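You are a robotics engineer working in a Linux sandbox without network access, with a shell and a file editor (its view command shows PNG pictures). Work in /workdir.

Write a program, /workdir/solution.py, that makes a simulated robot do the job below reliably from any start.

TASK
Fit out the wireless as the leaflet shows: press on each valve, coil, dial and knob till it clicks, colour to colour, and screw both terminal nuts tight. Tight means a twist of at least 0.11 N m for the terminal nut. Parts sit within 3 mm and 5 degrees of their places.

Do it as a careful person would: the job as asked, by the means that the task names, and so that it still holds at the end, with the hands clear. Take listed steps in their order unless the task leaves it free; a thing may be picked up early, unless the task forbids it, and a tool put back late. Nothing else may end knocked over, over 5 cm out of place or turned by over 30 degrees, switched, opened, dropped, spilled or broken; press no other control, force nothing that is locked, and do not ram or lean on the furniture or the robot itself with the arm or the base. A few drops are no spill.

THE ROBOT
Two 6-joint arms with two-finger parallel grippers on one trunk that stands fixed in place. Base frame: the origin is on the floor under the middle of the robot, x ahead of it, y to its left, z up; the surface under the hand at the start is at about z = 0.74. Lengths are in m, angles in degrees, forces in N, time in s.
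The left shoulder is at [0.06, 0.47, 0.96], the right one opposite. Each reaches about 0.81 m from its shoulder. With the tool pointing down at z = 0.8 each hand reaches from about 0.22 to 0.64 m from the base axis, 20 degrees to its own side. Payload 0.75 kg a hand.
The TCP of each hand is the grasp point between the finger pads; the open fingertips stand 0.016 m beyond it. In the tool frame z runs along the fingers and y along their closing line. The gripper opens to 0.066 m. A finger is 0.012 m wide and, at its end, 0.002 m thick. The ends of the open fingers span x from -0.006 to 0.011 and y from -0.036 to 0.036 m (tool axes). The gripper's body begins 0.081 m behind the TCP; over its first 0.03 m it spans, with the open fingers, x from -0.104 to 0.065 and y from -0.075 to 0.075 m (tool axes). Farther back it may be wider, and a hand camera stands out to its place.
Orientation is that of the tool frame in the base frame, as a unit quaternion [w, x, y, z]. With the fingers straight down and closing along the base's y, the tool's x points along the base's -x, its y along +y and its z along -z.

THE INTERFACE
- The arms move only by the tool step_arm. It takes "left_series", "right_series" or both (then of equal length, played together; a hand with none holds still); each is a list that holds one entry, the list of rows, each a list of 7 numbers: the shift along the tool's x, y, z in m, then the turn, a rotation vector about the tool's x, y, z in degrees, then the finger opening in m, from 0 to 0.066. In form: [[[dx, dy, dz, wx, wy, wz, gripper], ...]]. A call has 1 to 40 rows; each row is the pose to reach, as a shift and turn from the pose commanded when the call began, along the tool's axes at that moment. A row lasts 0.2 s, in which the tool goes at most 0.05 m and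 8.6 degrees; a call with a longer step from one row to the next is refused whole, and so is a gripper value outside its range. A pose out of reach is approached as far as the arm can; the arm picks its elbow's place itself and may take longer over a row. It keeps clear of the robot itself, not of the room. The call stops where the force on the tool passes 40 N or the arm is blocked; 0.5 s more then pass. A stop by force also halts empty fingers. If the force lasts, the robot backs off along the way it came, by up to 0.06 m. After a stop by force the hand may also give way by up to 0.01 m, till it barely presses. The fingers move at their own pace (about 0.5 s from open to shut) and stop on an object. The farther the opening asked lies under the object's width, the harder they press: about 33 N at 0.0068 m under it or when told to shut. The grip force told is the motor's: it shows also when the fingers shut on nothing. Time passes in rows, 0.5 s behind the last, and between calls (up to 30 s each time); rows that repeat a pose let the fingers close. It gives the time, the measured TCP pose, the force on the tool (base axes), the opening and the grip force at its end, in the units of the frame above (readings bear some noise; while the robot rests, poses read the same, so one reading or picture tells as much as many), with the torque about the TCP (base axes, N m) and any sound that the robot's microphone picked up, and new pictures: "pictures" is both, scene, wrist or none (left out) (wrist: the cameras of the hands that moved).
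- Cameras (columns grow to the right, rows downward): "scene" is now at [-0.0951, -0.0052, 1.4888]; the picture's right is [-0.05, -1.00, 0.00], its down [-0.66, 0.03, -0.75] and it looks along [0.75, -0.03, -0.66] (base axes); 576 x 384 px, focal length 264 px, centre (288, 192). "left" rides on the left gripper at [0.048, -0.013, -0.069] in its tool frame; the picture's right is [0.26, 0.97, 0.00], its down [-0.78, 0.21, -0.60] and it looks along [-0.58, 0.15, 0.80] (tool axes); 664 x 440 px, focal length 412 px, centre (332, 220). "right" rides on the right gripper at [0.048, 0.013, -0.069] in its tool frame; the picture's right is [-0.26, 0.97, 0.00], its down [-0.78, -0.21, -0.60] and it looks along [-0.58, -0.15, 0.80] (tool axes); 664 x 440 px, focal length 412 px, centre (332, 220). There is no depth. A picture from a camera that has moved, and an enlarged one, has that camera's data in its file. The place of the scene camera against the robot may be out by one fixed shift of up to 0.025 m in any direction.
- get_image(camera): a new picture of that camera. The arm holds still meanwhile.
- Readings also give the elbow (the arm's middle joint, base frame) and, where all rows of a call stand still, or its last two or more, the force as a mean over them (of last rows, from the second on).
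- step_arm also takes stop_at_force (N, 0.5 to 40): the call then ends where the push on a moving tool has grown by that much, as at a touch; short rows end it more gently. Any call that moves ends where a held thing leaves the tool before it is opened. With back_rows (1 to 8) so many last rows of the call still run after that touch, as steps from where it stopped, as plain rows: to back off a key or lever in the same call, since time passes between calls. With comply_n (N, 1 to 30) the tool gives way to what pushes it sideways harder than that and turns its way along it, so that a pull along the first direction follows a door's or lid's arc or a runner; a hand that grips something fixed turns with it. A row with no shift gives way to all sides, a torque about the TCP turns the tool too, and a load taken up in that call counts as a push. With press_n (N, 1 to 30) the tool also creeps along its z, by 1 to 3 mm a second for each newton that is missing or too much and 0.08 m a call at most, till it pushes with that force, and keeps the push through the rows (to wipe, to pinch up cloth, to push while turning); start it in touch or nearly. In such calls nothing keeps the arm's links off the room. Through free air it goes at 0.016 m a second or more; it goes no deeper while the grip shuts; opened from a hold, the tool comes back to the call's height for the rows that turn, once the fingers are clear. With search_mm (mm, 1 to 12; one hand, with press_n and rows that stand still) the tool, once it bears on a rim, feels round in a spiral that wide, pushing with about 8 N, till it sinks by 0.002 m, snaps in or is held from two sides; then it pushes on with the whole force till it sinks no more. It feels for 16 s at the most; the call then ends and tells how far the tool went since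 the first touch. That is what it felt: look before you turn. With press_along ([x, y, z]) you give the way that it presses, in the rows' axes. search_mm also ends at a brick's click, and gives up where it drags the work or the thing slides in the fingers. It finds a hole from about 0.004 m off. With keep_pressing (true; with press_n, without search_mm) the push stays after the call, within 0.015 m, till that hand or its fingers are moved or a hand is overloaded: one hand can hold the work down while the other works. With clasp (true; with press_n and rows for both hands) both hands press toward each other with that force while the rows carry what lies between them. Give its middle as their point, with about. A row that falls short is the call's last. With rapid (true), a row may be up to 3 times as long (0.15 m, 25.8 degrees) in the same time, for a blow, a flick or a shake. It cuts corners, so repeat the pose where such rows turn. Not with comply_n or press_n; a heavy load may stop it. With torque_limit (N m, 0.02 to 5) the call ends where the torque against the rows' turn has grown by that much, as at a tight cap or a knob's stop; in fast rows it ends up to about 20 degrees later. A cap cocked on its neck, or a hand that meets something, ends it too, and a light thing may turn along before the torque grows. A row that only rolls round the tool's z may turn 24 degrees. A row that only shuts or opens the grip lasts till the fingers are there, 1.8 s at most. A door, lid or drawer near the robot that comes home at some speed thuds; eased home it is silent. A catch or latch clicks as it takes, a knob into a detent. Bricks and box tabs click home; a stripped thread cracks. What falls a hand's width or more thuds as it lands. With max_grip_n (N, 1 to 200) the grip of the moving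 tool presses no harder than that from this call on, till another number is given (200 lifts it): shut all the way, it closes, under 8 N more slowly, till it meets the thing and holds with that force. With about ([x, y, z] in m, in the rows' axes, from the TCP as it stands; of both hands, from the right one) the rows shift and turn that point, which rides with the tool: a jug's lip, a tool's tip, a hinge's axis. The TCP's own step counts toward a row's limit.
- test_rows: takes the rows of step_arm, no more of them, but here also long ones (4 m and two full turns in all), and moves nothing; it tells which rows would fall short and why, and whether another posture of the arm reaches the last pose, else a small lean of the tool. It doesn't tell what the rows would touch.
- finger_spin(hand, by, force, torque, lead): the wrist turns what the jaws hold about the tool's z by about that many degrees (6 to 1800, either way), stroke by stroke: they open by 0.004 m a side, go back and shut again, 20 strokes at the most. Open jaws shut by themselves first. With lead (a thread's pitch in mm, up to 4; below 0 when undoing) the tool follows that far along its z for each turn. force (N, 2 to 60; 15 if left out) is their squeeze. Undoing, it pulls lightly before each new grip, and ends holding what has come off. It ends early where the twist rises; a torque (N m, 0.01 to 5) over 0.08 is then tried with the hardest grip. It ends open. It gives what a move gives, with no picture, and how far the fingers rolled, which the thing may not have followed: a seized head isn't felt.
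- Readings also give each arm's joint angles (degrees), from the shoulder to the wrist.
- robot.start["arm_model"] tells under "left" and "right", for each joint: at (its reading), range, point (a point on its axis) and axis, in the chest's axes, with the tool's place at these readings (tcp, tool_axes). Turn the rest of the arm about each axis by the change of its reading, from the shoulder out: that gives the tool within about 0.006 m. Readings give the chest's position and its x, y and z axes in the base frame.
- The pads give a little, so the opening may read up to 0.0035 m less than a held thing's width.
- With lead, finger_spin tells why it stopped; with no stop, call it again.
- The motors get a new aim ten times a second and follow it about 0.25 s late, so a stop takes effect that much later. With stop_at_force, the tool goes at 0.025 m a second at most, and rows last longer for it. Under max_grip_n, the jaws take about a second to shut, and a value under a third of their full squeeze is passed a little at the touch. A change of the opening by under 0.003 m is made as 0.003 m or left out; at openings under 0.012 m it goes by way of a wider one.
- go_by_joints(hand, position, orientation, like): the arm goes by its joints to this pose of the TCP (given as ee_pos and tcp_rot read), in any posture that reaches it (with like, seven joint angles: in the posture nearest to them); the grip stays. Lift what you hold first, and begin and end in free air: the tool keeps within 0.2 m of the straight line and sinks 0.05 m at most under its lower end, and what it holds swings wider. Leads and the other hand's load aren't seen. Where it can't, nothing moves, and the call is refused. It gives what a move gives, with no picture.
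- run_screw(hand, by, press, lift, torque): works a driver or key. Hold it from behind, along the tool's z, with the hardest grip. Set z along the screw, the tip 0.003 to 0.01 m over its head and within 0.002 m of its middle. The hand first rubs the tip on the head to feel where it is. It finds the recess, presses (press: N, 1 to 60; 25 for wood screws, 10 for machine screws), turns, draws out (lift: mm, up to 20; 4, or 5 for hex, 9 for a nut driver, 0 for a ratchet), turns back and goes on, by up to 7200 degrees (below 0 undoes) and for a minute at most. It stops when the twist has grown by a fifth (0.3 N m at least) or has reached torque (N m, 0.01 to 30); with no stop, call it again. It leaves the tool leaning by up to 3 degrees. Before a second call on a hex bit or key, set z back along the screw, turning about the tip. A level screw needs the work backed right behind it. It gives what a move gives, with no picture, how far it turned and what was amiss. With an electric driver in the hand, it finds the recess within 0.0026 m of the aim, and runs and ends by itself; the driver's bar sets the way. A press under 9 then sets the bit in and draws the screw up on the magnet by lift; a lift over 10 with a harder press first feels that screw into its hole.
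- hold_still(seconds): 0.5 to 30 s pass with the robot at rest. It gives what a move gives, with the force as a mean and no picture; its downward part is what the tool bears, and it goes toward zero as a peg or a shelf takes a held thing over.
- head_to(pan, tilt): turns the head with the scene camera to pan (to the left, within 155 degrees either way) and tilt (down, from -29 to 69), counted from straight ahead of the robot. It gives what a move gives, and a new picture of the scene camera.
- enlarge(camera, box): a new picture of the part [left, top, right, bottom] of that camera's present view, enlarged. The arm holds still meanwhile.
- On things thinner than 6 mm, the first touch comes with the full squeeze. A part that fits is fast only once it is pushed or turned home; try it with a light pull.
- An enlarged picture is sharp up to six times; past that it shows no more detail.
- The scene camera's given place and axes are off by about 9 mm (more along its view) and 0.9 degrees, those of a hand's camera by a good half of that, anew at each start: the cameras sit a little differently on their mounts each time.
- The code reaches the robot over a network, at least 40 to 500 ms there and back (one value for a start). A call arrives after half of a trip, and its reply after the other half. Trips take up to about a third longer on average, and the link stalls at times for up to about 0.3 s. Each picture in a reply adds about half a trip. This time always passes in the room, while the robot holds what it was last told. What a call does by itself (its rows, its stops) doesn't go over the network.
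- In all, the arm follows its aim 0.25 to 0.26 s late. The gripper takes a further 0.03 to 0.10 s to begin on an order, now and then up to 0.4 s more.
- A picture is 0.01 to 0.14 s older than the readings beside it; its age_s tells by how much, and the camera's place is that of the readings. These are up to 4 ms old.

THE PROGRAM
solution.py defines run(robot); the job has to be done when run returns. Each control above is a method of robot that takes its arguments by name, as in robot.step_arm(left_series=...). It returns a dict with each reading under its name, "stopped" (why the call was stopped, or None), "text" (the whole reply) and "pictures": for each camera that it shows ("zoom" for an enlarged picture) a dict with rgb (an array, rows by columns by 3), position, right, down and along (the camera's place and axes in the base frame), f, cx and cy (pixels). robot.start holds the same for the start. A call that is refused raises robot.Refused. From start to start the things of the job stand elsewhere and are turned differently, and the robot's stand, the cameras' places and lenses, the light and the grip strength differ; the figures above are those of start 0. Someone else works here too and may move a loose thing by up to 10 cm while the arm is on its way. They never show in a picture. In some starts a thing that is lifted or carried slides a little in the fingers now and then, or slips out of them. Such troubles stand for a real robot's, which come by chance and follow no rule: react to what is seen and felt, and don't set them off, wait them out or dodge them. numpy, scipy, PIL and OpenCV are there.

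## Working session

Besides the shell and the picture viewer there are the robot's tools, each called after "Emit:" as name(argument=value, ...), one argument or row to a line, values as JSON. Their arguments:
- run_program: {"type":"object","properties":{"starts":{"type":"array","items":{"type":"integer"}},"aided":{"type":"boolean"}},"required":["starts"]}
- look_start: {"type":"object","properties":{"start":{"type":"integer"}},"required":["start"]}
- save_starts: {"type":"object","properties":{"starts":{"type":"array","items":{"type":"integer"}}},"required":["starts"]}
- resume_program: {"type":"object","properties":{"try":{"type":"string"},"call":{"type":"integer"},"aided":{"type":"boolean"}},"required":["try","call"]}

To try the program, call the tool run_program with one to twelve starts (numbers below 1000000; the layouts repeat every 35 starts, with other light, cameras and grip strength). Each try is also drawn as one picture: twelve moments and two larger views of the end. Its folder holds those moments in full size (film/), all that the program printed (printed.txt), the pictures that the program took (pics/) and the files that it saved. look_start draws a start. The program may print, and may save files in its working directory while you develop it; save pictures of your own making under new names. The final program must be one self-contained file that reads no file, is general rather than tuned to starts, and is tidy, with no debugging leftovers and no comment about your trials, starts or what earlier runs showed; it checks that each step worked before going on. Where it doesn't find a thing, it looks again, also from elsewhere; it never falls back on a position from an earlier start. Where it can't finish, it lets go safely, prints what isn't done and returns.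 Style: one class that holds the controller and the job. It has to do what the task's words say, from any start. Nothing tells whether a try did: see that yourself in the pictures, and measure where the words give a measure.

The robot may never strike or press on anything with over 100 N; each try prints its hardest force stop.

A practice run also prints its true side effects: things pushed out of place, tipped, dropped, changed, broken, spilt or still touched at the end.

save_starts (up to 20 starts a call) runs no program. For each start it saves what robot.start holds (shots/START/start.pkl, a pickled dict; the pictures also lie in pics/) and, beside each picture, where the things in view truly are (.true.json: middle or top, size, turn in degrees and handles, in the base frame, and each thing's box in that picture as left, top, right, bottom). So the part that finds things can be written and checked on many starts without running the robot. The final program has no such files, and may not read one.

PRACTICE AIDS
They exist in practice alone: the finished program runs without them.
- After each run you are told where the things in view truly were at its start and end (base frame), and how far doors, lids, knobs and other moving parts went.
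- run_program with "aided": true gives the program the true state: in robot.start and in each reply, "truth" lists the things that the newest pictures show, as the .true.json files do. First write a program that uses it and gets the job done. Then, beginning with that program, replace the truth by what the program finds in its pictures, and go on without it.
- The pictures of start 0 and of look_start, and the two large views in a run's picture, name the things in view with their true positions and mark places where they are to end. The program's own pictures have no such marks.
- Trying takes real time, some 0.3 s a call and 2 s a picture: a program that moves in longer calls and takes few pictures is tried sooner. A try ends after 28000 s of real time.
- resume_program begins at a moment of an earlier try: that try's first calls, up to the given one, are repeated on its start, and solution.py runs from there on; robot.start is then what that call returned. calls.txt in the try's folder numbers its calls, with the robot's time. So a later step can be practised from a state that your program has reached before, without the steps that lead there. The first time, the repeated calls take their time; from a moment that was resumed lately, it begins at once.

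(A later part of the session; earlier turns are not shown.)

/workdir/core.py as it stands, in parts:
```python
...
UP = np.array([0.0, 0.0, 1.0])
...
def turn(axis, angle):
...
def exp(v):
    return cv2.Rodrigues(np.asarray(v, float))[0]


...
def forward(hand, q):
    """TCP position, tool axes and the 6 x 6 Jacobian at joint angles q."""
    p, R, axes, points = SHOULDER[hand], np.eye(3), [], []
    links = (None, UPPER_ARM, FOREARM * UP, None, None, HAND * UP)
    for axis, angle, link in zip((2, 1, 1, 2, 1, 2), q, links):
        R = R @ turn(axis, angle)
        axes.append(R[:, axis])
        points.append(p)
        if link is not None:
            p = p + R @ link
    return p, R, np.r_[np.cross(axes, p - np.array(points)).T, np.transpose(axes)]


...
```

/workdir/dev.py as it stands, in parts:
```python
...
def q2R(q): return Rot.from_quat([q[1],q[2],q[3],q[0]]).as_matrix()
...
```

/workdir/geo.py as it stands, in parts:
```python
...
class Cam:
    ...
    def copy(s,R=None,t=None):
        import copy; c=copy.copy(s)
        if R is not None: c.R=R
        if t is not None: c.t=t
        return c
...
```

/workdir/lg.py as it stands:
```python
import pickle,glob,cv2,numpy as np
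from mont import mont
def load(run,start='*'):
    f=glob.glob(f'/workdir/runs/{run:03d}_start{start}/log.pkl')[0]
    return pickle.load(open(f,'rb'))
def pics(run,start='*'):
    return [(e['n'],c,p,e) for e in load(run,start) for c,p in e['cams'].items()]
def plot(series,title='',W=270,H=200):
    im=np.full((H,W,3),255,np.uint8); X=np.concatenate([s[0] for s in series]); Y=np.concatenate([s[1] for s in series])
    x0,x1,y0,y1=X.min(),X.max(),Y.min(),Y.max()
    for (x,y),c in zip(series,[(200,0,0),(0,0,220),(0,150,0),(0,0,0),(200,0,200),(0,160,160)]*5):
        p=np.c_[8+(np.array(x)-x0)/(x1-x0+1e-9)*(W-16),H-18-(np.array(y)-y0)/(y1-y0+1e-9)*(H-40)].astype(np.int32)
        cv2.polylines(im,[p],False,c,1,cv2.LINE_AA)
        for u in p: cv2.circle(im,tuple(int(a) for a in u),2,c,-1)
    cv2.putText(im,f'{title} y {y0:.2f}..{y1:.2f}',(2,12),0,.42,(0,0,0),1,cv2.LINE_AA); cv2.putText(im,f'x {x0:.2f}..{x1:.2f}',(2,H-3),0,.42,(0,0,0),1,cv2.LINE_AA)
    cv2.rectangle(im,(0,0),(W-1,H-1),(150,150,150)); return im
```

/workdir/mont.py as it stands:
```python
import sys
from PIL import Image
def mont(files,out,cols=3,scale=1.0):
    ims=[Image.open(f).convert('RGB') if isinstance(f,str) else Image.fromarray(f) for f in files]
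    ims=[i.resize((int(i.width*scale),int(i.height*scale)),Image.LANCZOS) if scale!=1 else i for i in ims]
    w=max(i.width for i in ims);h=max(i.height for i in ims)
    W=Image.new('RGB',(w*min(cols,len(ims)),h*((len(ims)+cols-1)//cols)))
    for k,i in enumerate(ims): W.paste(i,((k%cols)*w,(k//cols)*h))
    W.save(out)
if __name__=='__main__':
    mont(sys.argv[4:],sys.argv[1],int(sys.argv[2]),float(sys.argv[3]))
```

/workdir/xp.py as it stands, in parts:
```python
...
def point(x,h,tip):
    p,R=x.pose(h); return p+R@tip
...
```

```bash
cd /workdir && cut -c1-200 runs/014_start10/printed.txt | head -22; python3 - <<'E'
from lg import *
P=pics(14)
print([(n,c) for n,c,p,e in P])
mont([p['rgb'] for n,c,p,e in P if n in (5,6,9,12,13,43) and c=='right'],'v/a.png',3,0.8)
E
```

```text
lean 22
5 pre t 8.7 p [ 434.8 -194.   760.4] F [1.9, 1.1, -6.3] g 0.0502 0.0 
[ 434.25 -194.47  751.51]
6 grip t 10.2 p [ 435.6 -194.2  760.9] F [0.4, -0.4, -1.7] g 0.0248 32.4 
[ 435.02 -194.61  752.02]
base [ 9.13  2.53 18.89]
9 hover est [ 0.7 -0.5 16.2] true [ 0.4 -1.9 17.5] 0 F [22.3, 13.9, -2.0]  []
12 over (0, 0) est [ 0.  1. 20.] true [-0.6 -0.9 20.5] 0 F [23.5, 16.5, -2.8]  []
13   down est [ 0.6  1.2 10. ] true [ 0.4  0.1 10.5] 1 F [2.5, 2.4, 4.6]  []
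16 over (3, 0) est [ 3.1 -0.5 18.2] true [ 2.4 -1.9 19.5] 1 F [-1.8, -0.3, 3.7]  []
17   down est [ 5.5  1.2 15.8] true [ 4.4  0.1 16.5] 1 F [7.8, 5.2, 13.9]  []
20 over (-3, 0) est [-4.   0.3 16. ] true [-4.6 -1.9 17.5] 3 F [-20.2, -14.3, 1.8]  []
21   down est [-1.7  1.6 15.9] true [-2.6  0.1 17.5] 2 F [-14.1, -10.5, 12.5]  []
24 over (0, 3) est [-1.9  0.6 11.7] true [-0.6  0.1 13.5] 3 F [17.9, 9.2, -8.8]  []
25   down est [-1.4  0.4  7.9] true [-0.6  0.1  9.5] 4 F [-11.6, -8.8, 3.6]  []
28 over (0, -3) est [ 0.5 -7.8 17.4] true [ 1.4 -8.9 19.5] 4 F [17.9, 12.1, -5.8]  ['stops so far: 1, the hardest at 40 N']
29   down est [ 3.2 -5.6 15.6] true [ 3.4 -5.9 17.5] 5 F [-4.6, -2.2, 5.5]  ['stops so far: 1, the hardest at 40 N']
32 over (5, 0) est [ 5.6  0.2 16.1] true [ 6.4 -0.9 17.5] 4 F [23.9, 16.0, -2.3]  ['stops so far: 1, the hardest at 40 N']
33   down est [ 6.3  0.3 15.6] true [ 6.4 -0.9 17.5] 4 F [10.1, 8.1, 12.4]  ['stops so far: 1, the hardest at 40 N']
36 over (0, 5) est [-0.5  4.1 18.7] true [ 0.4  3.1 20.5] 3 F [26.2, 18.4, -3.7]  ['stops so far: 1, the hardest at 40 N']
37   down est [ 0.5  4.9 15.2] true [ 0.4  4.1 17.5] 3 F [5.6, 3.7, 12.5]  ['stops so far: 1, the hardest at 40 N']
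40 over (0, 0) est [-0.  -0.6 18.6] true [ 0.4 -1.9 20.5] 3 F [24.4, 16.2, -3.0]  ['stops so far: 1, the hardest at 40 N']
[(5, 'right'), (6, 'right'), (9, 'scene'), (9, 'right'), (12, 'right'), (13, 'right'), (16, 'right'), (17, 'right'), (20, 'right'), (21, 'right'), (24, 'right'), (25, 'right'), (28, 'right'), (29, 'right'), (32, 'right'), (33, 'right'), (36, 'right'), (37, 'right'), (40, 'right'), (41, 'right'), (42, 'right'), (43, 'right'), (44, 'right'), (45, 'right'), (46, 'right'), (47, 'right'), (50, 'scene'), (50, 'right')]
```

View /workdir/v/a.png

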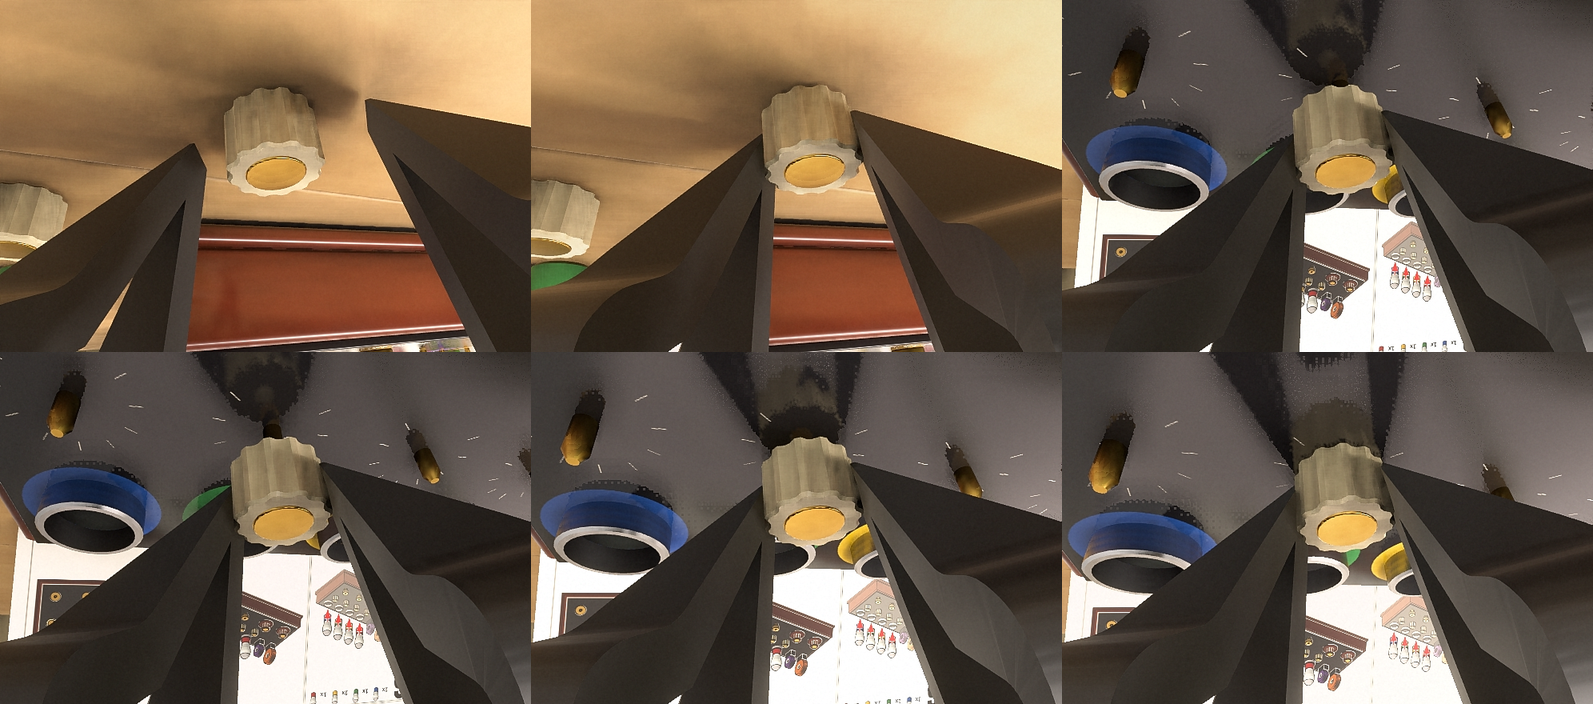

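```bash
cd /workdir
cat > f2.py <<'E'
from lg import *; from geo import *; from xp import MOUNT10
from dev import q2R
out={'left':[],'right':[]}
for n in range(35):
    s=pickle.load(open(f'shots/{n}/start.pkl','rb'))
    for h in out: out[h].append(s['pictures'][h]['rgb'])
    if n<6:
        for h in out:
            c=Cam(s['pictures'][h]); R=q2R(s[h+'_tcp_rot']); print(n,h,(R.T@(c.t-s[h+'_ee_pos'])*1000).round(1),c.f,s[h+'_gripper_width'],c.c)
mont([np.median(np.array(out[h]),0).astype(np.uint8) for h in out]+[out[h][k] for k in (3,17) for h in out],'v/a.png',2,0.9)
E
python3 f2.py
```

```text
0 left [ 47.7 -12.9 -69.6] 411.7 0.066 [331.5 219.5]
0 right [ 47.1  12.3 -69.2] 411.7 0.066 [331.5 219.5]
1 left [ 47.8 -12.7 -69.2] 411.7 0.066 [331.5 219.5]
1 right [ 47.7  13.3 -69.4] 411.7 0.066 [331.5 219.5]
2 left [ 47.1 -12.4 -69.3] 411.7 0.066 [331.5 219.5]
2 right [ 47.6  13.3 -68.9] 411.7 0.066 [331.5 219.5]
3 left [ 48.1 -13.  -69.7] 411.7 0.0659 [331.5 219.5]
3 right [ 47.8  12.  -69.1] 411.7 0.0659 [331.5 219.5]
4 left [ 48.  -13.  -69.3] 411.7 0.066 [331.5 219.5]
4 right [ 48.5  12.3 -69. ] 411.7 0.066 [331.5 219.5]
5 left [ 47.8 -12.2 -69.6] 411.7 0.066 [331.5 219.5]
5 right [ 47.5  13.5 -69.3] 411.7 0.066 [331.5 219.5]
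```

View /workdir/v/a.png

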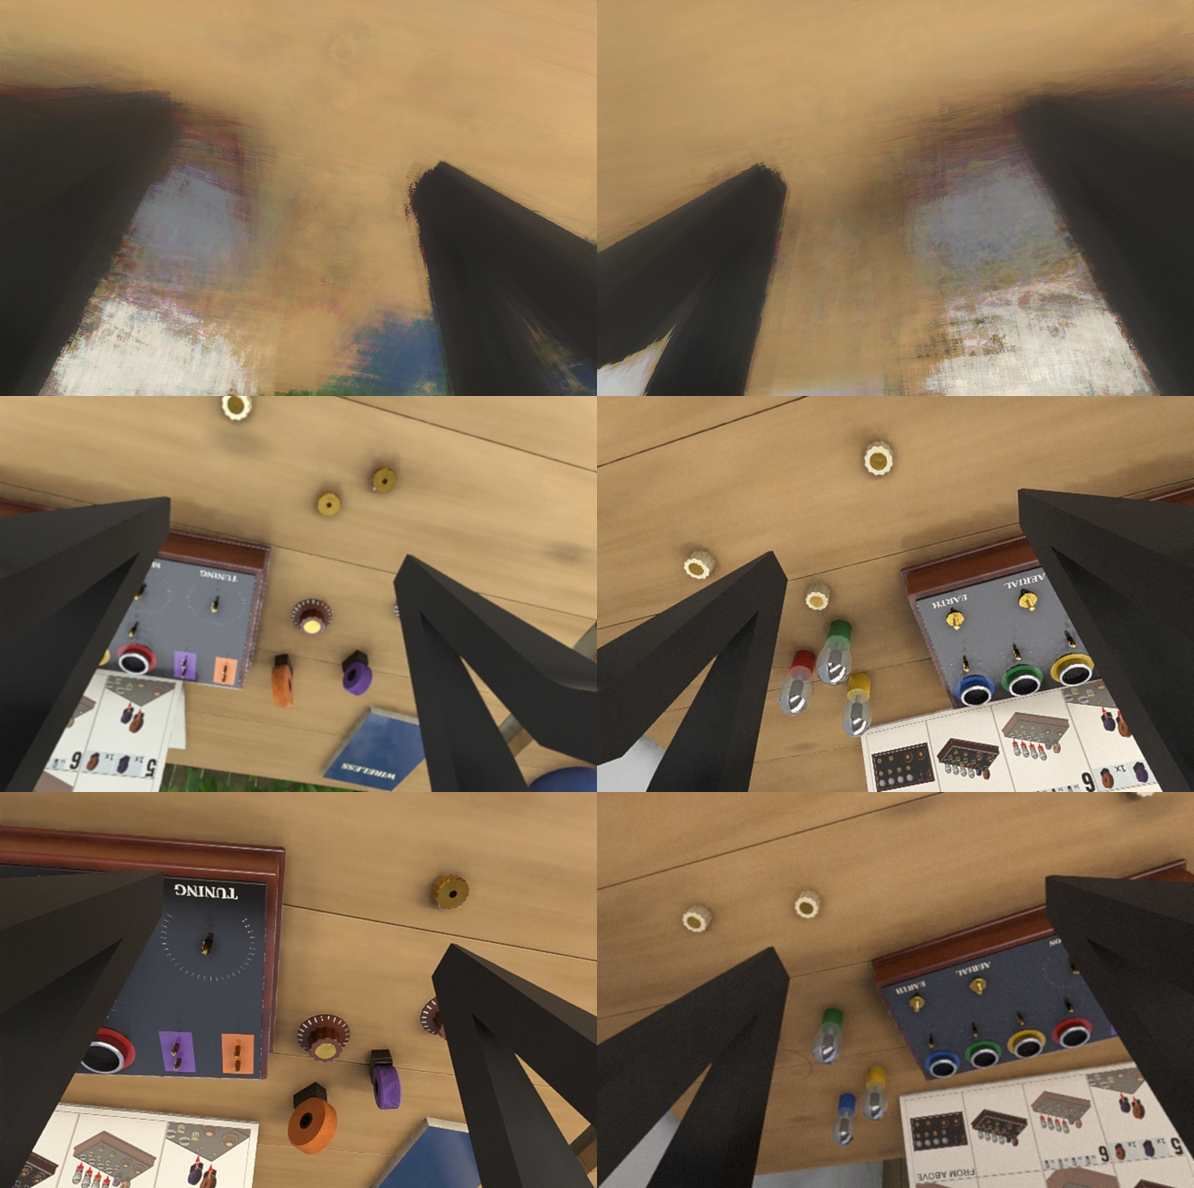

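```bash
cd /workdir && cat > vis.py <<'E'
from collections import namedtuple
from core import *

View = namedtuple("View", "rgb t R f c")
Fit = namedtuple("Fit", "t R shift weight agree count")
LIGHT = np.array([1, 1, 1]) / 3
MOUNT = {hand: (np.array([0.0478, side * 0.0129, -0.0693]),
                np.array([[-0.2558 * side, -0.7758, -0.5767], [0.9667, -0.2055 * side, -0.1524 * side],
                          [0.0, -0.5965, 0.8026]])) for hand, side in (("left", -1), ("right", 1))}


def view_of(picture, t=None, R=None):
    if t is None:
        t, R = np.array(picture["position"]), np.transpose([picture["right"], picture["down"], picture["along"]])
    U, _, V = np.linalg.svd(R)
    rgb = cv2.GaussianBlur(np.asarray(picture["rgb"], np.float32), (0, 0), 0.8)
    return View(rgb, t, U @ V, picture["f"], np.array([picture["cx"], picture["cy"]]) - 0.5)


def project(view, points):
    seen = (points - view.t) @ view.R
    return view.c + view.f * seen[..., :2] / np.maximum(seen[..., 2:], 1e-3)


def on_level(view, pixels, z):
    """Where the rays through pixels meet the height z."""
    flat = (np.asarray(pixels, float) - view.c) / view.f
    rays = flat @ view.R[:, :2].T + view.R[:, 2]
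    return view.t + rays * (z - view.t[2]) / rays[..., 2:]


def sample(image, pixels):
    x, y = np.asarray(pixels, np.float32).reshape(-1, pixels.shape[-2], 2).transpose(2, 0, 1)
    values = cv2.remap(image, x, y, cv2.INTER_LINEAR, borderMode=cv2.BORDER_REPLICATE)
    return values.reshape(pixels.shape[:-1] + image.shape[2:])


# An outline is a table of edge points in mm: place, tangent, the way inward, and the colour that rises inward.

def line(a, b, inward, colour, n):
    a, b = np.array(a, float), np.array(b, float)
    return np.c_[a + np.outer(np.arange(n) + 0.5, b - a) / n, np.tile([*(b - a) / np.linalg.norm(b - a), *inward, *colour], (n, 1))]


def arc(centre, r, colour, n, middle=0.0, half=np.pi):
    a = middle + half * ((2 * np.arange(n) + 1) / n - 1)
    out = np.c_[np.cos(a), np.sin(a), 0 * a]
    return np.c_[centre + r * out, np.cross(UP, out), -out, np.tile(colour, (n, 1))]


def flanks(centre, r0, z0, r1, z1, eye, colour, n):
    """The two lines along which an upright cone or cylinder is seen against its ground."""
    away, slope = eye - [*centre, z0], (r1 - r0) / (z1 - z0)
    half = np.arccos(np.clip((r0 + slope * away[2]) / np.hypot(*away[:2]), -1, 1))
    outs = [turn(2, np.arctan2(away[1], away[0]) + a)[:, 0] for a in (half, -half)]
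    return np.vstack([line([*centre, z0] + r0 * e, [*centre, z1] + r1 * e, -e, colour, n) for e in outs])


def edges_in(view, outline, t, R, margin=0):
    """Points, pixels, inward normals and colours of the outline of a thing at t, R, as far as the view shows it."""
    table = outline((view.t - t) @ R * 1000)
    points = t + table[:, :3] @ R.T / 1000
    pixels = project(view, points)
    along, inward = (project(view, points + table[:, k:k + 3] @ R.T * 1e-4) - pixels for k in (3, 6))
    normals = along[:, ::-1] * [-1, 1] / (np.linalg.norm(along, axis=1)[:, None] + 1e-12)
    normals *= np.sign((normals * inward).sum(1))[:, None]
    seen = ((pixels > 3 - margin) & (pixels < np.array(view.rgb.shape[1::-1]) - 4 + margin)).all(1)
    if not margin:
        seen[seen] = np.isfinite(view.rgb[pixels[seen, 1].astype(int), pixels[seen, 0].astype(int), 0])
    return points[seen], pixels[seen], normals[seen], table[seen, 9:]


def edge_candidates(view, pixels, normals, colours, span):
    """Offsets and weights of the colour steps within span pixels to either side of each edge point."""
    k = np.arange(-span - 2, span + 3)
    profile = (sample(view.rgb, pixels[:, None] + k[:, None] * normals[:, None]) * colours[:, None]).sum(2)
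    slope = np.nan_to_num(profile[:, 2:] - profile[:, :-2]) / 2
    a, b, c = slope[:, :-2], slope[:, 1:-1], slope[:, 2:]
    peak = (b > a) & (b >= c) & (b > 1.5)
    offsets = k[2:-2] + np.where(peak, 0.5 * (a - c) / np.minimum(a - 2 * b + c, -1e-6), 0)
    return offsets, peak * b**2 / (b**2 + 25) * (b / np.maximum(b.max(1, keepdims=True), 1e-3)) ** 2


def align(views, outlines, t0, R0, doubt, spans=(16, 10, 6, 4), start=None, pairs=None):
    """Fit the pose of a thing to its edges. doubt is the covariance of its shift and turn from t0, R0."""
    x, firm = np.zeros(6) if start is None else start.copy(), np.linalg.inv(doubt)
    for span in spans:
        t, R, found = t0 + x[:3], exp(x[3:]) @ R0, []
        for view, outline in zip(views, outlines):
            points, pixels, normals, colours = edges_in(view, outline, t, R)
            if len(points):
                push = np.transpose([((project(view, points + e * 1e-5) - pixels) * normals).sum(1) for e in np.eye(3)]) * 1e5
                found.append((np.c_[push, np.cross(points - t, push)], *edge_candidates(view, pixels, normals, colours, span)))
        if not found:
            return Fit(t0, R0, np.zeros(6), np.zeros((6, 6)), 0.0, 0)
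        J, offsets, weights = map(np.concatenate, zip(*found))
        step = np.zeros(6)
        for width in np.geomspace(span / 2, max(span / 6, 0.9), 8):
            share = weights * np.exp(-0.5 * ((offsets - (J @ step)[:, None]) / width) ** 2)
            total = share.sum(1)
            w = total / (total + 0.15)
            weight = J.T @ (J * w[:, None]) / width**2
            step = np.linalg.solve(weight + firm, J.T @ (w * (share * offsets).sum(1) / (total + 1e-9)) / width**2 - firm @ x)
        x += step
    return Fit(t0 + x[:3], exp(x[3:]) @ R0, x, weight, w.mean(), len(w))


def spread(mm, degrees):
    return np.diag(np.r_[np.ones(3) * mm / 1000, np.ones(3) * np.radians(degrees)] ** 2)
E
cat > dv.py <<'E'
from vis import *
from lg import *
np.set_printoptions(precision=2,suppress=True,linewidth=200)
def draw(view,outline,t,R,s=1,crop=None,col=(0,255,255),im=None):
    if im is None: im=cv2.resize((255*(np.nan_to_num(view.rgb).clip(0,255)/255)**0.75).astype(np.uint8),None,fx=s,fy=s,interpolation=cv2.INTER_CUBIC)
    px=edges_in(view,outline,t,R)[1]
    for u in px: cv2.circle(im,tuple(int(a) for a in np.round(((u+.5)*s-.5)*8)),9,col,-1,cv2.LINE_AA,3)
    if crop:
        c=(project(view,t) if not len(px) else (px.min(0)+px.max(0))/2)*s; im=cv2.getRectSubPix(im,(crop,crop),(float(round(c[0])),float(round(c[1]))))
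    return im
def bundle(items,make,m0,sig,rounds=4,spans=(12,8,5,4)):
    """items: dicts(views,args,t,R,doubt). make(m,*arg)->outline. fits shared shape m and each pose"""
    from scipy.optimize import least_squares
    m=np.array(m0,float); sig=np.array(sig,float)
    for it in items: it.setdefault('x',np.zeros(6))
    for r in range(rounds):
        H=np.diag(1/sig**2); g=(m0-m)/sig**2; rr=[]
        for it in items:
            f=align(it['views'],[make(m,*a) for a in it['args']],it['t'],it['R'],it['doubt'],spans if r==0 else spans[-2:],it['x']); it['x']=f.shift; it['fit']=f
            A=[];b=[];W=[]
            for v,a in zip(it['views'],it['args']):
                eye=(v.t-f.t)@f.R*1000; tab=make(m,*a)(eye); tab0=np.c_[tab[:,:9],np.arange(len(tab)),np.zeros((len(tab),2))]
                P,px,n,idx=edges_in(v,lambda e:tab0,f.t,f.R); idx=idx[:,0].astype(int)
                if not len(idx): continue
                sp=spans[min(r+1,len(spans)-1)]
                off,w=edge_candidates(v,px,n,tab[idx,9:],sp); sh=w*np.exp(-.5*(off/(sp/2.5))**2); tot=sh.sum(1)
                push=np.transpose([((project(v,P+e*1e-5)-px)*n).sum(1) for e in np.eye(3)])*1e5
                Jm=np.transpose([(push*((make(m+e*1e-3*s,*a)(eye)[idx,:3]-tab[idx,:3])@f.R.T/1000)).sum(1)/(1e-3*s) for e,s in zip(np.eye(len(m)),sig)])
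                A.append(np.c_[push,np.cross(P-f.t,push),Jm]); b.append((sh*off).sum(1)/(tot+1e-9)); W.append(tot/(tot+.15))
            if not A: continue
            A,b,W=map(np.concatenate,(A,b,W)); N=A.T@(A*W[:,None]); v=A.T@(W*b); F=np.linalg.inv(it['doubt']); N[:6,:6]+=F; v[:6]-=F@it['x']
            Ki=np.linalg.inv(N[:6,:6]); H+=N[6:,6:]-N[6:,:6]@Ki@N[:6,6:]; g+=v[6:]-N[6:,:6]@Ki@v[:6]; it['back']=(Ki,v[:6],N[:6,6:]); rr.append(np.sqrt((W*b*b).sum()/W.sum()))
        d=np.linalg.solve(H,g); m+=d
        for it in items:
            if 'back' in it: Ki,v,B=it.pop('back'); it['x']=it['x']+Ki@(v-B@d)
        print('round',r,m,'rms',np.median(rr).round(2))
    print('sd',np.sqrt(np.diag(np.linalg.inv(H))))
    return m
E
cat > f3.py <<'E'
from dv import *
def make(m,w):
    xa,xb,zt,sb,xo,yo,sx,sy,y0=m; out=[]
    for s in (1,-1):
        y=s*(w*500+y0)
        out+=[line([xa-1,y,zt],[xb+1,y,zt],[0,s,0],-LIGHT,8),line([xb-sb*2,y,zt-2],[xb-sb*40,y,zt-40],[0,s,0],-LIGHT,16),
              line([xo+sx*2,y+s*(yo+sy*2),zt-2],[xo+sx*30,y+s*(yo+sy*30),zt-30],[-1,0,0],-LIGHT,16)]
    tab=np.vstack(out); return lambda eye:tab
items=[]
def shifts(it):
    best=None
    for dx in (-4,0,4):
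        for dy in (-4,0,4):
            f=align(it['views'],[make(m0,*a) for a in it['args']],it['t'],it['R'],it['doubt'],(16,10,6),np.r_[dx,dy,0,0,0,0]/1000)
            if best is None or f.agree>best.agree: best=f
    it['x']=best.shift
m0=np.array([7,-4,16,0.2,7,2,0.3,0.3,0]);
for n in range(35):
    s=pickle.load(open(f'shots/{n}/start.pkl','rb'))
    for h in MOUNT:
        it=dict(n=n,h=h,views=[view_of(s['pictures'][h],*MOUNT[h])],args=[(s[h+'_gripper_width'],)],t=np.zeros(3),R=np.eye(3),doubt=spread(3,0.4))
        if n==10 and h=='right':
            for run,ns in((13,(3,4,5,7)),(7,(42,43,44,45,46,47))):
                for k,c,p,e in pics(run):
                    if k in ns and e['right_gripper_width']>0.01: it['views'].append(view_of(p,*MOUNT[h])); it['args'].append((e['right_gripper_width'],))
            i10=it
        items.append(it)
if __name__=='__main__':
    mont([draw(it['views'][0],make(m0,*it['args'][0]),it['t'],it['R']) for it in items[:4]],'v/a.png',2,1)
E
python3 f3.py
```

```text
(no output)
```

View /workdir/v/a.png

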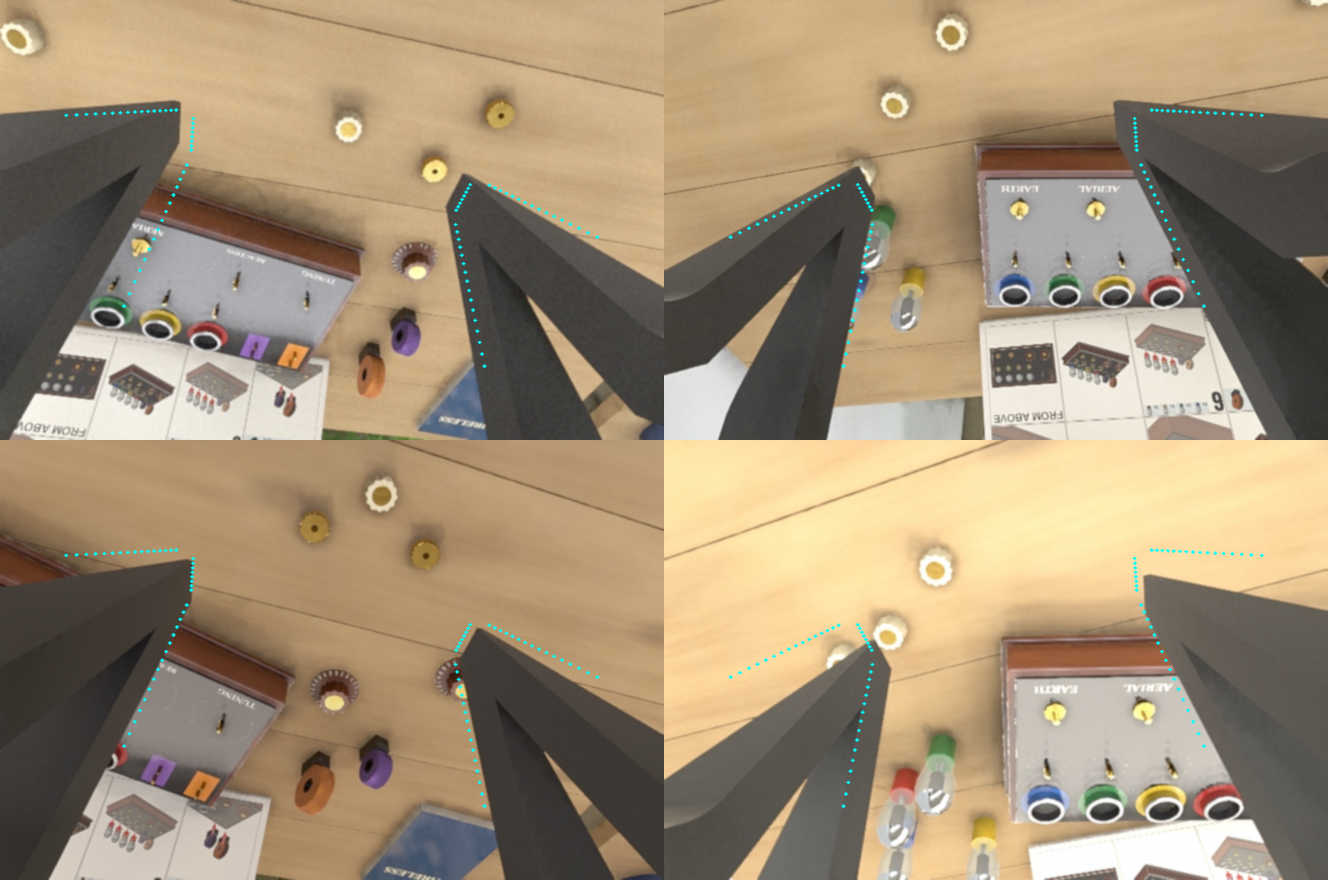

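```bash
cd /workdir && python3 - <<'E'
s=open('vis.py').read()
s=s.replace('''def align(views, outlines, t0, R0, doubt, spans=(16, 10, 6, 4), start=None, pairs=None):''','''def leverage(view, points, pixels, normals, t):
    """How far each edge point goes along its normal as the thing shifts, and as it turns about t."""
    push = np.transpose([((project(view, points + e * 1e-5) - pixels) * normals).sum(1) for e in np.eye(3)]) * 1e5
    return np.c_[push, np.cross(points - t, push)]


def vote(view, outline, t, R, doubt, reach, cell=3, trials=np.zeros((1, 6))):
    """Slide the outline over the picture by up to reach pixels and give the shift and turn that suit best."""
    r = int(reach // cell)
    small = cv2.GaussianBlur(view.rgb, (0, 0), cell * 0.8)[::cell, ::cell]
    slopes = np.pad(np.nan_to_num(np.stack(np.gradient(small, axis=(1, 0)), 2)), [(2 * r + 2,) * 2] * 2 + [(0, 0)] * 2)
    fields, best = {}, (0.0, np.zeros(6))
    for x in trials:
        points, pixels, normals, colours = edges_in(view, outline, t + x[:3], exp(x[3:]) @ R, r * cell)
        votes = np.zeros((2 * r + 1, 2 * r + 1), np.float32)
        for (u, v), normal, colour in zip(np.round(pixels / cell).astype(int) + r + 2, np.float32(normals), map(tuple, colours)):
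            if colour not in fields:
                field = slopes @ np.float32(colour)
                fields[colour] = field / (np.linalg.norm(field, axis=2)[..., None] + 5)
            votes += np.maximum(0, fields[colour][v:v + 2 * r + 1, u:u + 2 * r + 1] @ normal) ** 3
        if votes.max() > best[0]:
            shift = (np.array(np.unravel_index(votes.argmax(), votes.shape)[::-1]) - r) * cell
            J = leverage(view, points, pixels, normals, t + x[:3]) / cell
            best = votes.max(), x + np.linalg.solve(J.T @ J + np.linalg.inv(doubt), J.T @ (normals @ shift / cell))
    return best[1]


def align(views, outlines, t0, R0, doubt, spans=(16, 10, 6, 4), start=None):''')
s=s.replace('''                push = np.transpose([((project(view, points + e * 1e-5) - pixels) * normals).sum(1) for e in np.eye(3)]) * 1e5
                found.append((np.c_[push, np.cross(points - t, push)], *edge_candidates(view, pixels, normals, colours, span)))''','''                found.append((leverage(view, points, pixels, normals, t), *edge_candidates(view, pixels, normals, colours, span)))''')
open('vis.py','w').write(s)
E
cat > f4.py <<'E'
from f3 import *
for it in items: it['x']=vote(it['views'][0],make(m0,*it['args'][0]),it['t'],it['R'],it['doubt'],45)
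m=bundle(items,make,m0,[3,3,3,.2,3,1,.3,.3,1],6)
X=np.array([it['x'] for it in items]); X[:,:3]*=1000; X[:,3:]=np.degrees(X[:,3:])
print('mean',X[::2].mean(0),X[1::2].mean(0),'sd',X.std(0)); print(X[20],X[21]); print(np.sort([it['fit'].agree for it in items]))
mont([draw(it['views'][0],make(m,*it['args'][0]),it['fit'].t,it['fit'].R) for it in items[:2]]+[draw(i10['views'][k],make(m,*i10['args'][k]),i10['fit'].t,i10['fit'].R) for k in (2,3)],'v/a.png',2,1)
E
time python3 f4.py
```

```text
round 0 [ 7.   -3.21 18.45  0.21  7.3   0.87  0.25  0.36  0.27] rms 2.16
round 1 [ 7.   -3.02 19.25  0.2   7.43  0.22  0.22  0.39  0.34] rms 1.01
round 2 [ 7.   -3.11 19.53  0.19  7.35  0.09  0.22  0.38  0.41] rms 0.77
round 3 [ 7.   -3.3  19.91  0.18  7.22  0.01  0.23  0.36  0.47] rms 0.73
round 4 [ 7.   -3.6  20.31  0.17  7.13 -0.27  0.24  0.33  0.62] rms 0.67
round 5 [ 7.   -3.83 20.67  0.17  7.01 -0.35  0.24  0.31  0.75] rms 0.55
sd [3.   0.36 0.37 0.   0.36 0.18 0.   0.01 0.04]
mean [ 0.27 -0.03 -0.81 -1.33  0.01 -0.21] [-0.28  0.47  0.9   1.24  0.    0.23] sd [4.02 3.04 3.74 1.36 0.38 0.66]
[ 5.81  3.95 -2.24 -1.8   0.6  -0.53] [-2.52  5.04 -3.17  1.18 -0.56 -0.38]
[0.39 0.41 0.41 0.46 0.47 0.48 0.49 0.53 0.56 0.57 0.59 0.59 0.59 0.59 0.6  0.6  0.61 0.61 0.66 0.66 0.66 0.67 0.67 0.69 0.69 0.7  0.7  0.7  0.71 0.73 0.73 0.73 0.73 0.73 0.74 0.75 0.75 0.76 0.76
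 0.76 0.76 0.76 0.76 0.77 0.77 0.77 0.78 0.78 0.78 0.78 0.79 0.79 0.79 0.79 0.8  0.8  0.8  0.81 0.81 0.81 0.82 0.82 0.82 0.82 0.82 0.82 0.83 0.83 0.84 0.85]
real	0m5.512s
user	0m4.173s
sys	0m0.339s
```

View /workdir/v/a.png

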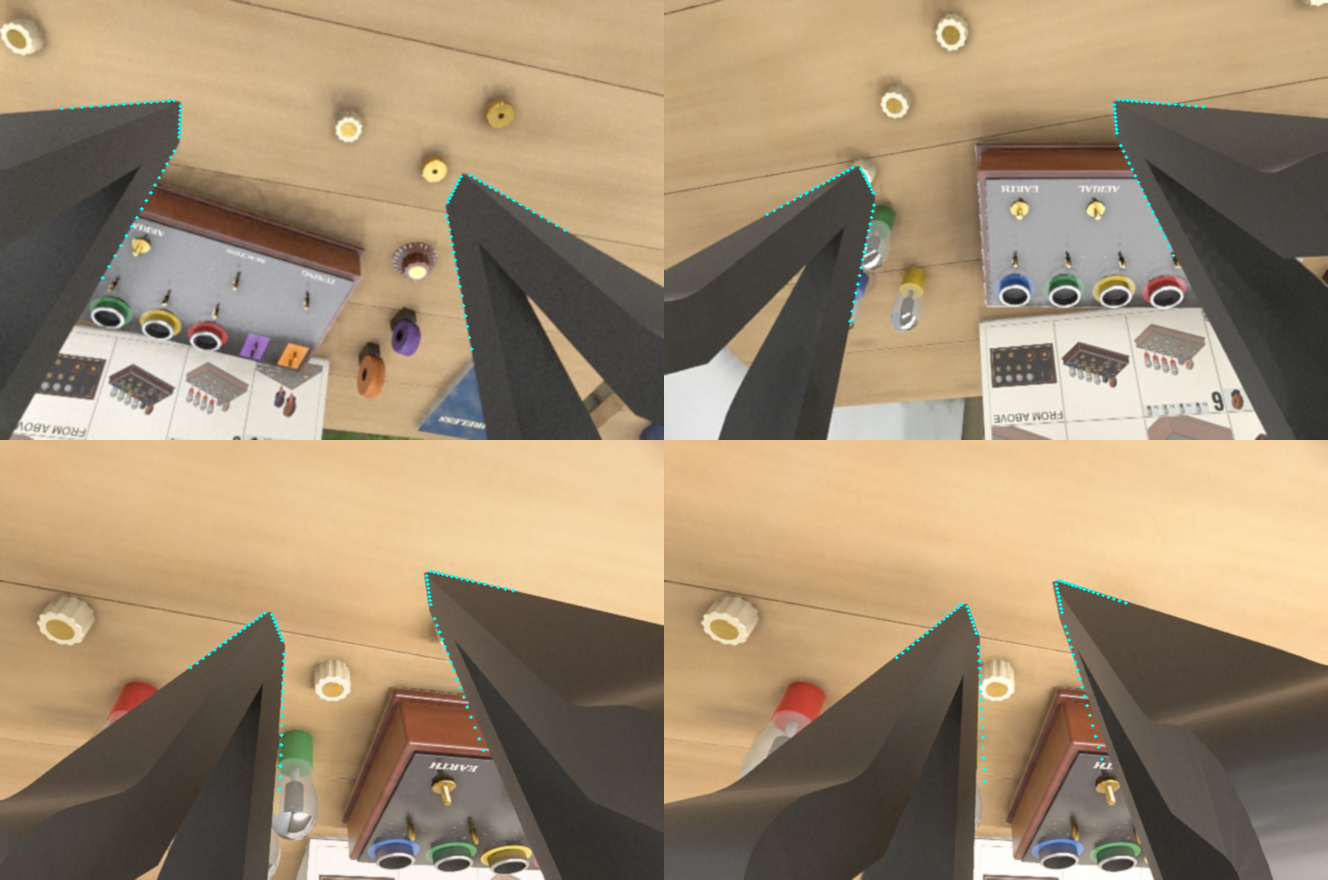

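```bash
cd /workdir && python3 - <<'E'
s=open('f3.py').read()
a=s.index('def make'); b=s.index('items=[]')
s=s[:a]+'''def make(m,w):
    xa,xb,zt,sb,xo,yo,sx,sy,y0,si,ya,za=m; out=[]
    for s in (1,-1):
        y=s*(w*500+y0)
        A=np.array([xb+11,y+s*ya,zt+za]);B=np.array([xb,y,zt]); d=np.array([-sb,s*si,-1]); O=np.array([xo,y+s*yo,zt+za]); e=np.array([sx,s*sy,-1])
        out+=[line(A+(B-A)*.12,B+(A-B)*.12,[0,s,0],-LIGHT,8),line(B+2*d,B+45*d,[0,s,0],-LIGHT,16),line(O+2*e,O+35*e,[-1,0,0],-LIGHT,16)]
    tab=np.vstack(out); return lambda eye:tab
'''+s[b:]
s=s.replace('m0=np.array([7,-4,16,0.2,7,2,0.3,0.3,0])','m0=np.array([7,-4,16,0.2,7,2,0.2,0.3,0,0.06,0,0])')
open('f3.py','w').write(s)
s=open('f4.py').read().replace('[3,3,3,.2,3,1,.3,.3,1],6','[3,3,3,.2,3,1,.3,.3,1,.1,.5,1],14')
open('f4.py','w').write(s)
E
time python3 f4.py | tail -8
```

```text
round 11 [ 7.   -1.47 15.56  0.37  8.25  1.33  0.2   0.44 -0.22  0.1   0.35  0.64] rms 0.41
round 12 [ 7.   -1.47 15.55  0.37  8.25  1.35  0.2   0.44 -0.22  0.1   0.35  0.63] rms 0.41
round 13 [ 7.   -1.48 15.56  0.37  8.25  1.34  0.2   0.44 -0.22  0.1   0.35  0.62] rms 0.41
sd [3.   0.36 0.37 0.   0.36 0.2  0.   0.01 0.04 0.   0.06 0.16]
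mean [ 0.05 -0.39 -0.17  0.02 -0.04 -0.25] [ 0.04  0.77  0.15 -0.05  0.04  0.04] sd [3.57 3.31 3.72 0.34 0.23 0.69]
[ 5.33  4.68  0.    0.35 -0.01  0.22] [-3.46  4.64 -0.79 -0.21  0.31 -0.98]
[0.34 0.35 0.37 0.42 0.45 0.53 0.6  0.62 0.63 0.65 0.65 0.65 0.65 0.67 0.67 0.69 0.69 0.69 0.7  0.7  0.71 0.71 0.71 0.71 0.71 0.71 0.72 0.72 0.73 0.73 0.74 0.75 0.75 0.75 0.75 0.76 0.77 0.77 0.77
 0.78 0.78 0.78 0.79 0.8  0.8  0.8  0.8  0.81 0.81 0.81 0.81 0.81 0.81 0.82 0.82 0.82 0.82 0.82 0.82 0.83 0.83 0.83 0.84 0.84 0.84 0.84 0.84 0.85 0.86 0.86]
real	0m8.140s
user	0m7.437s
sys	0m0.316s
```

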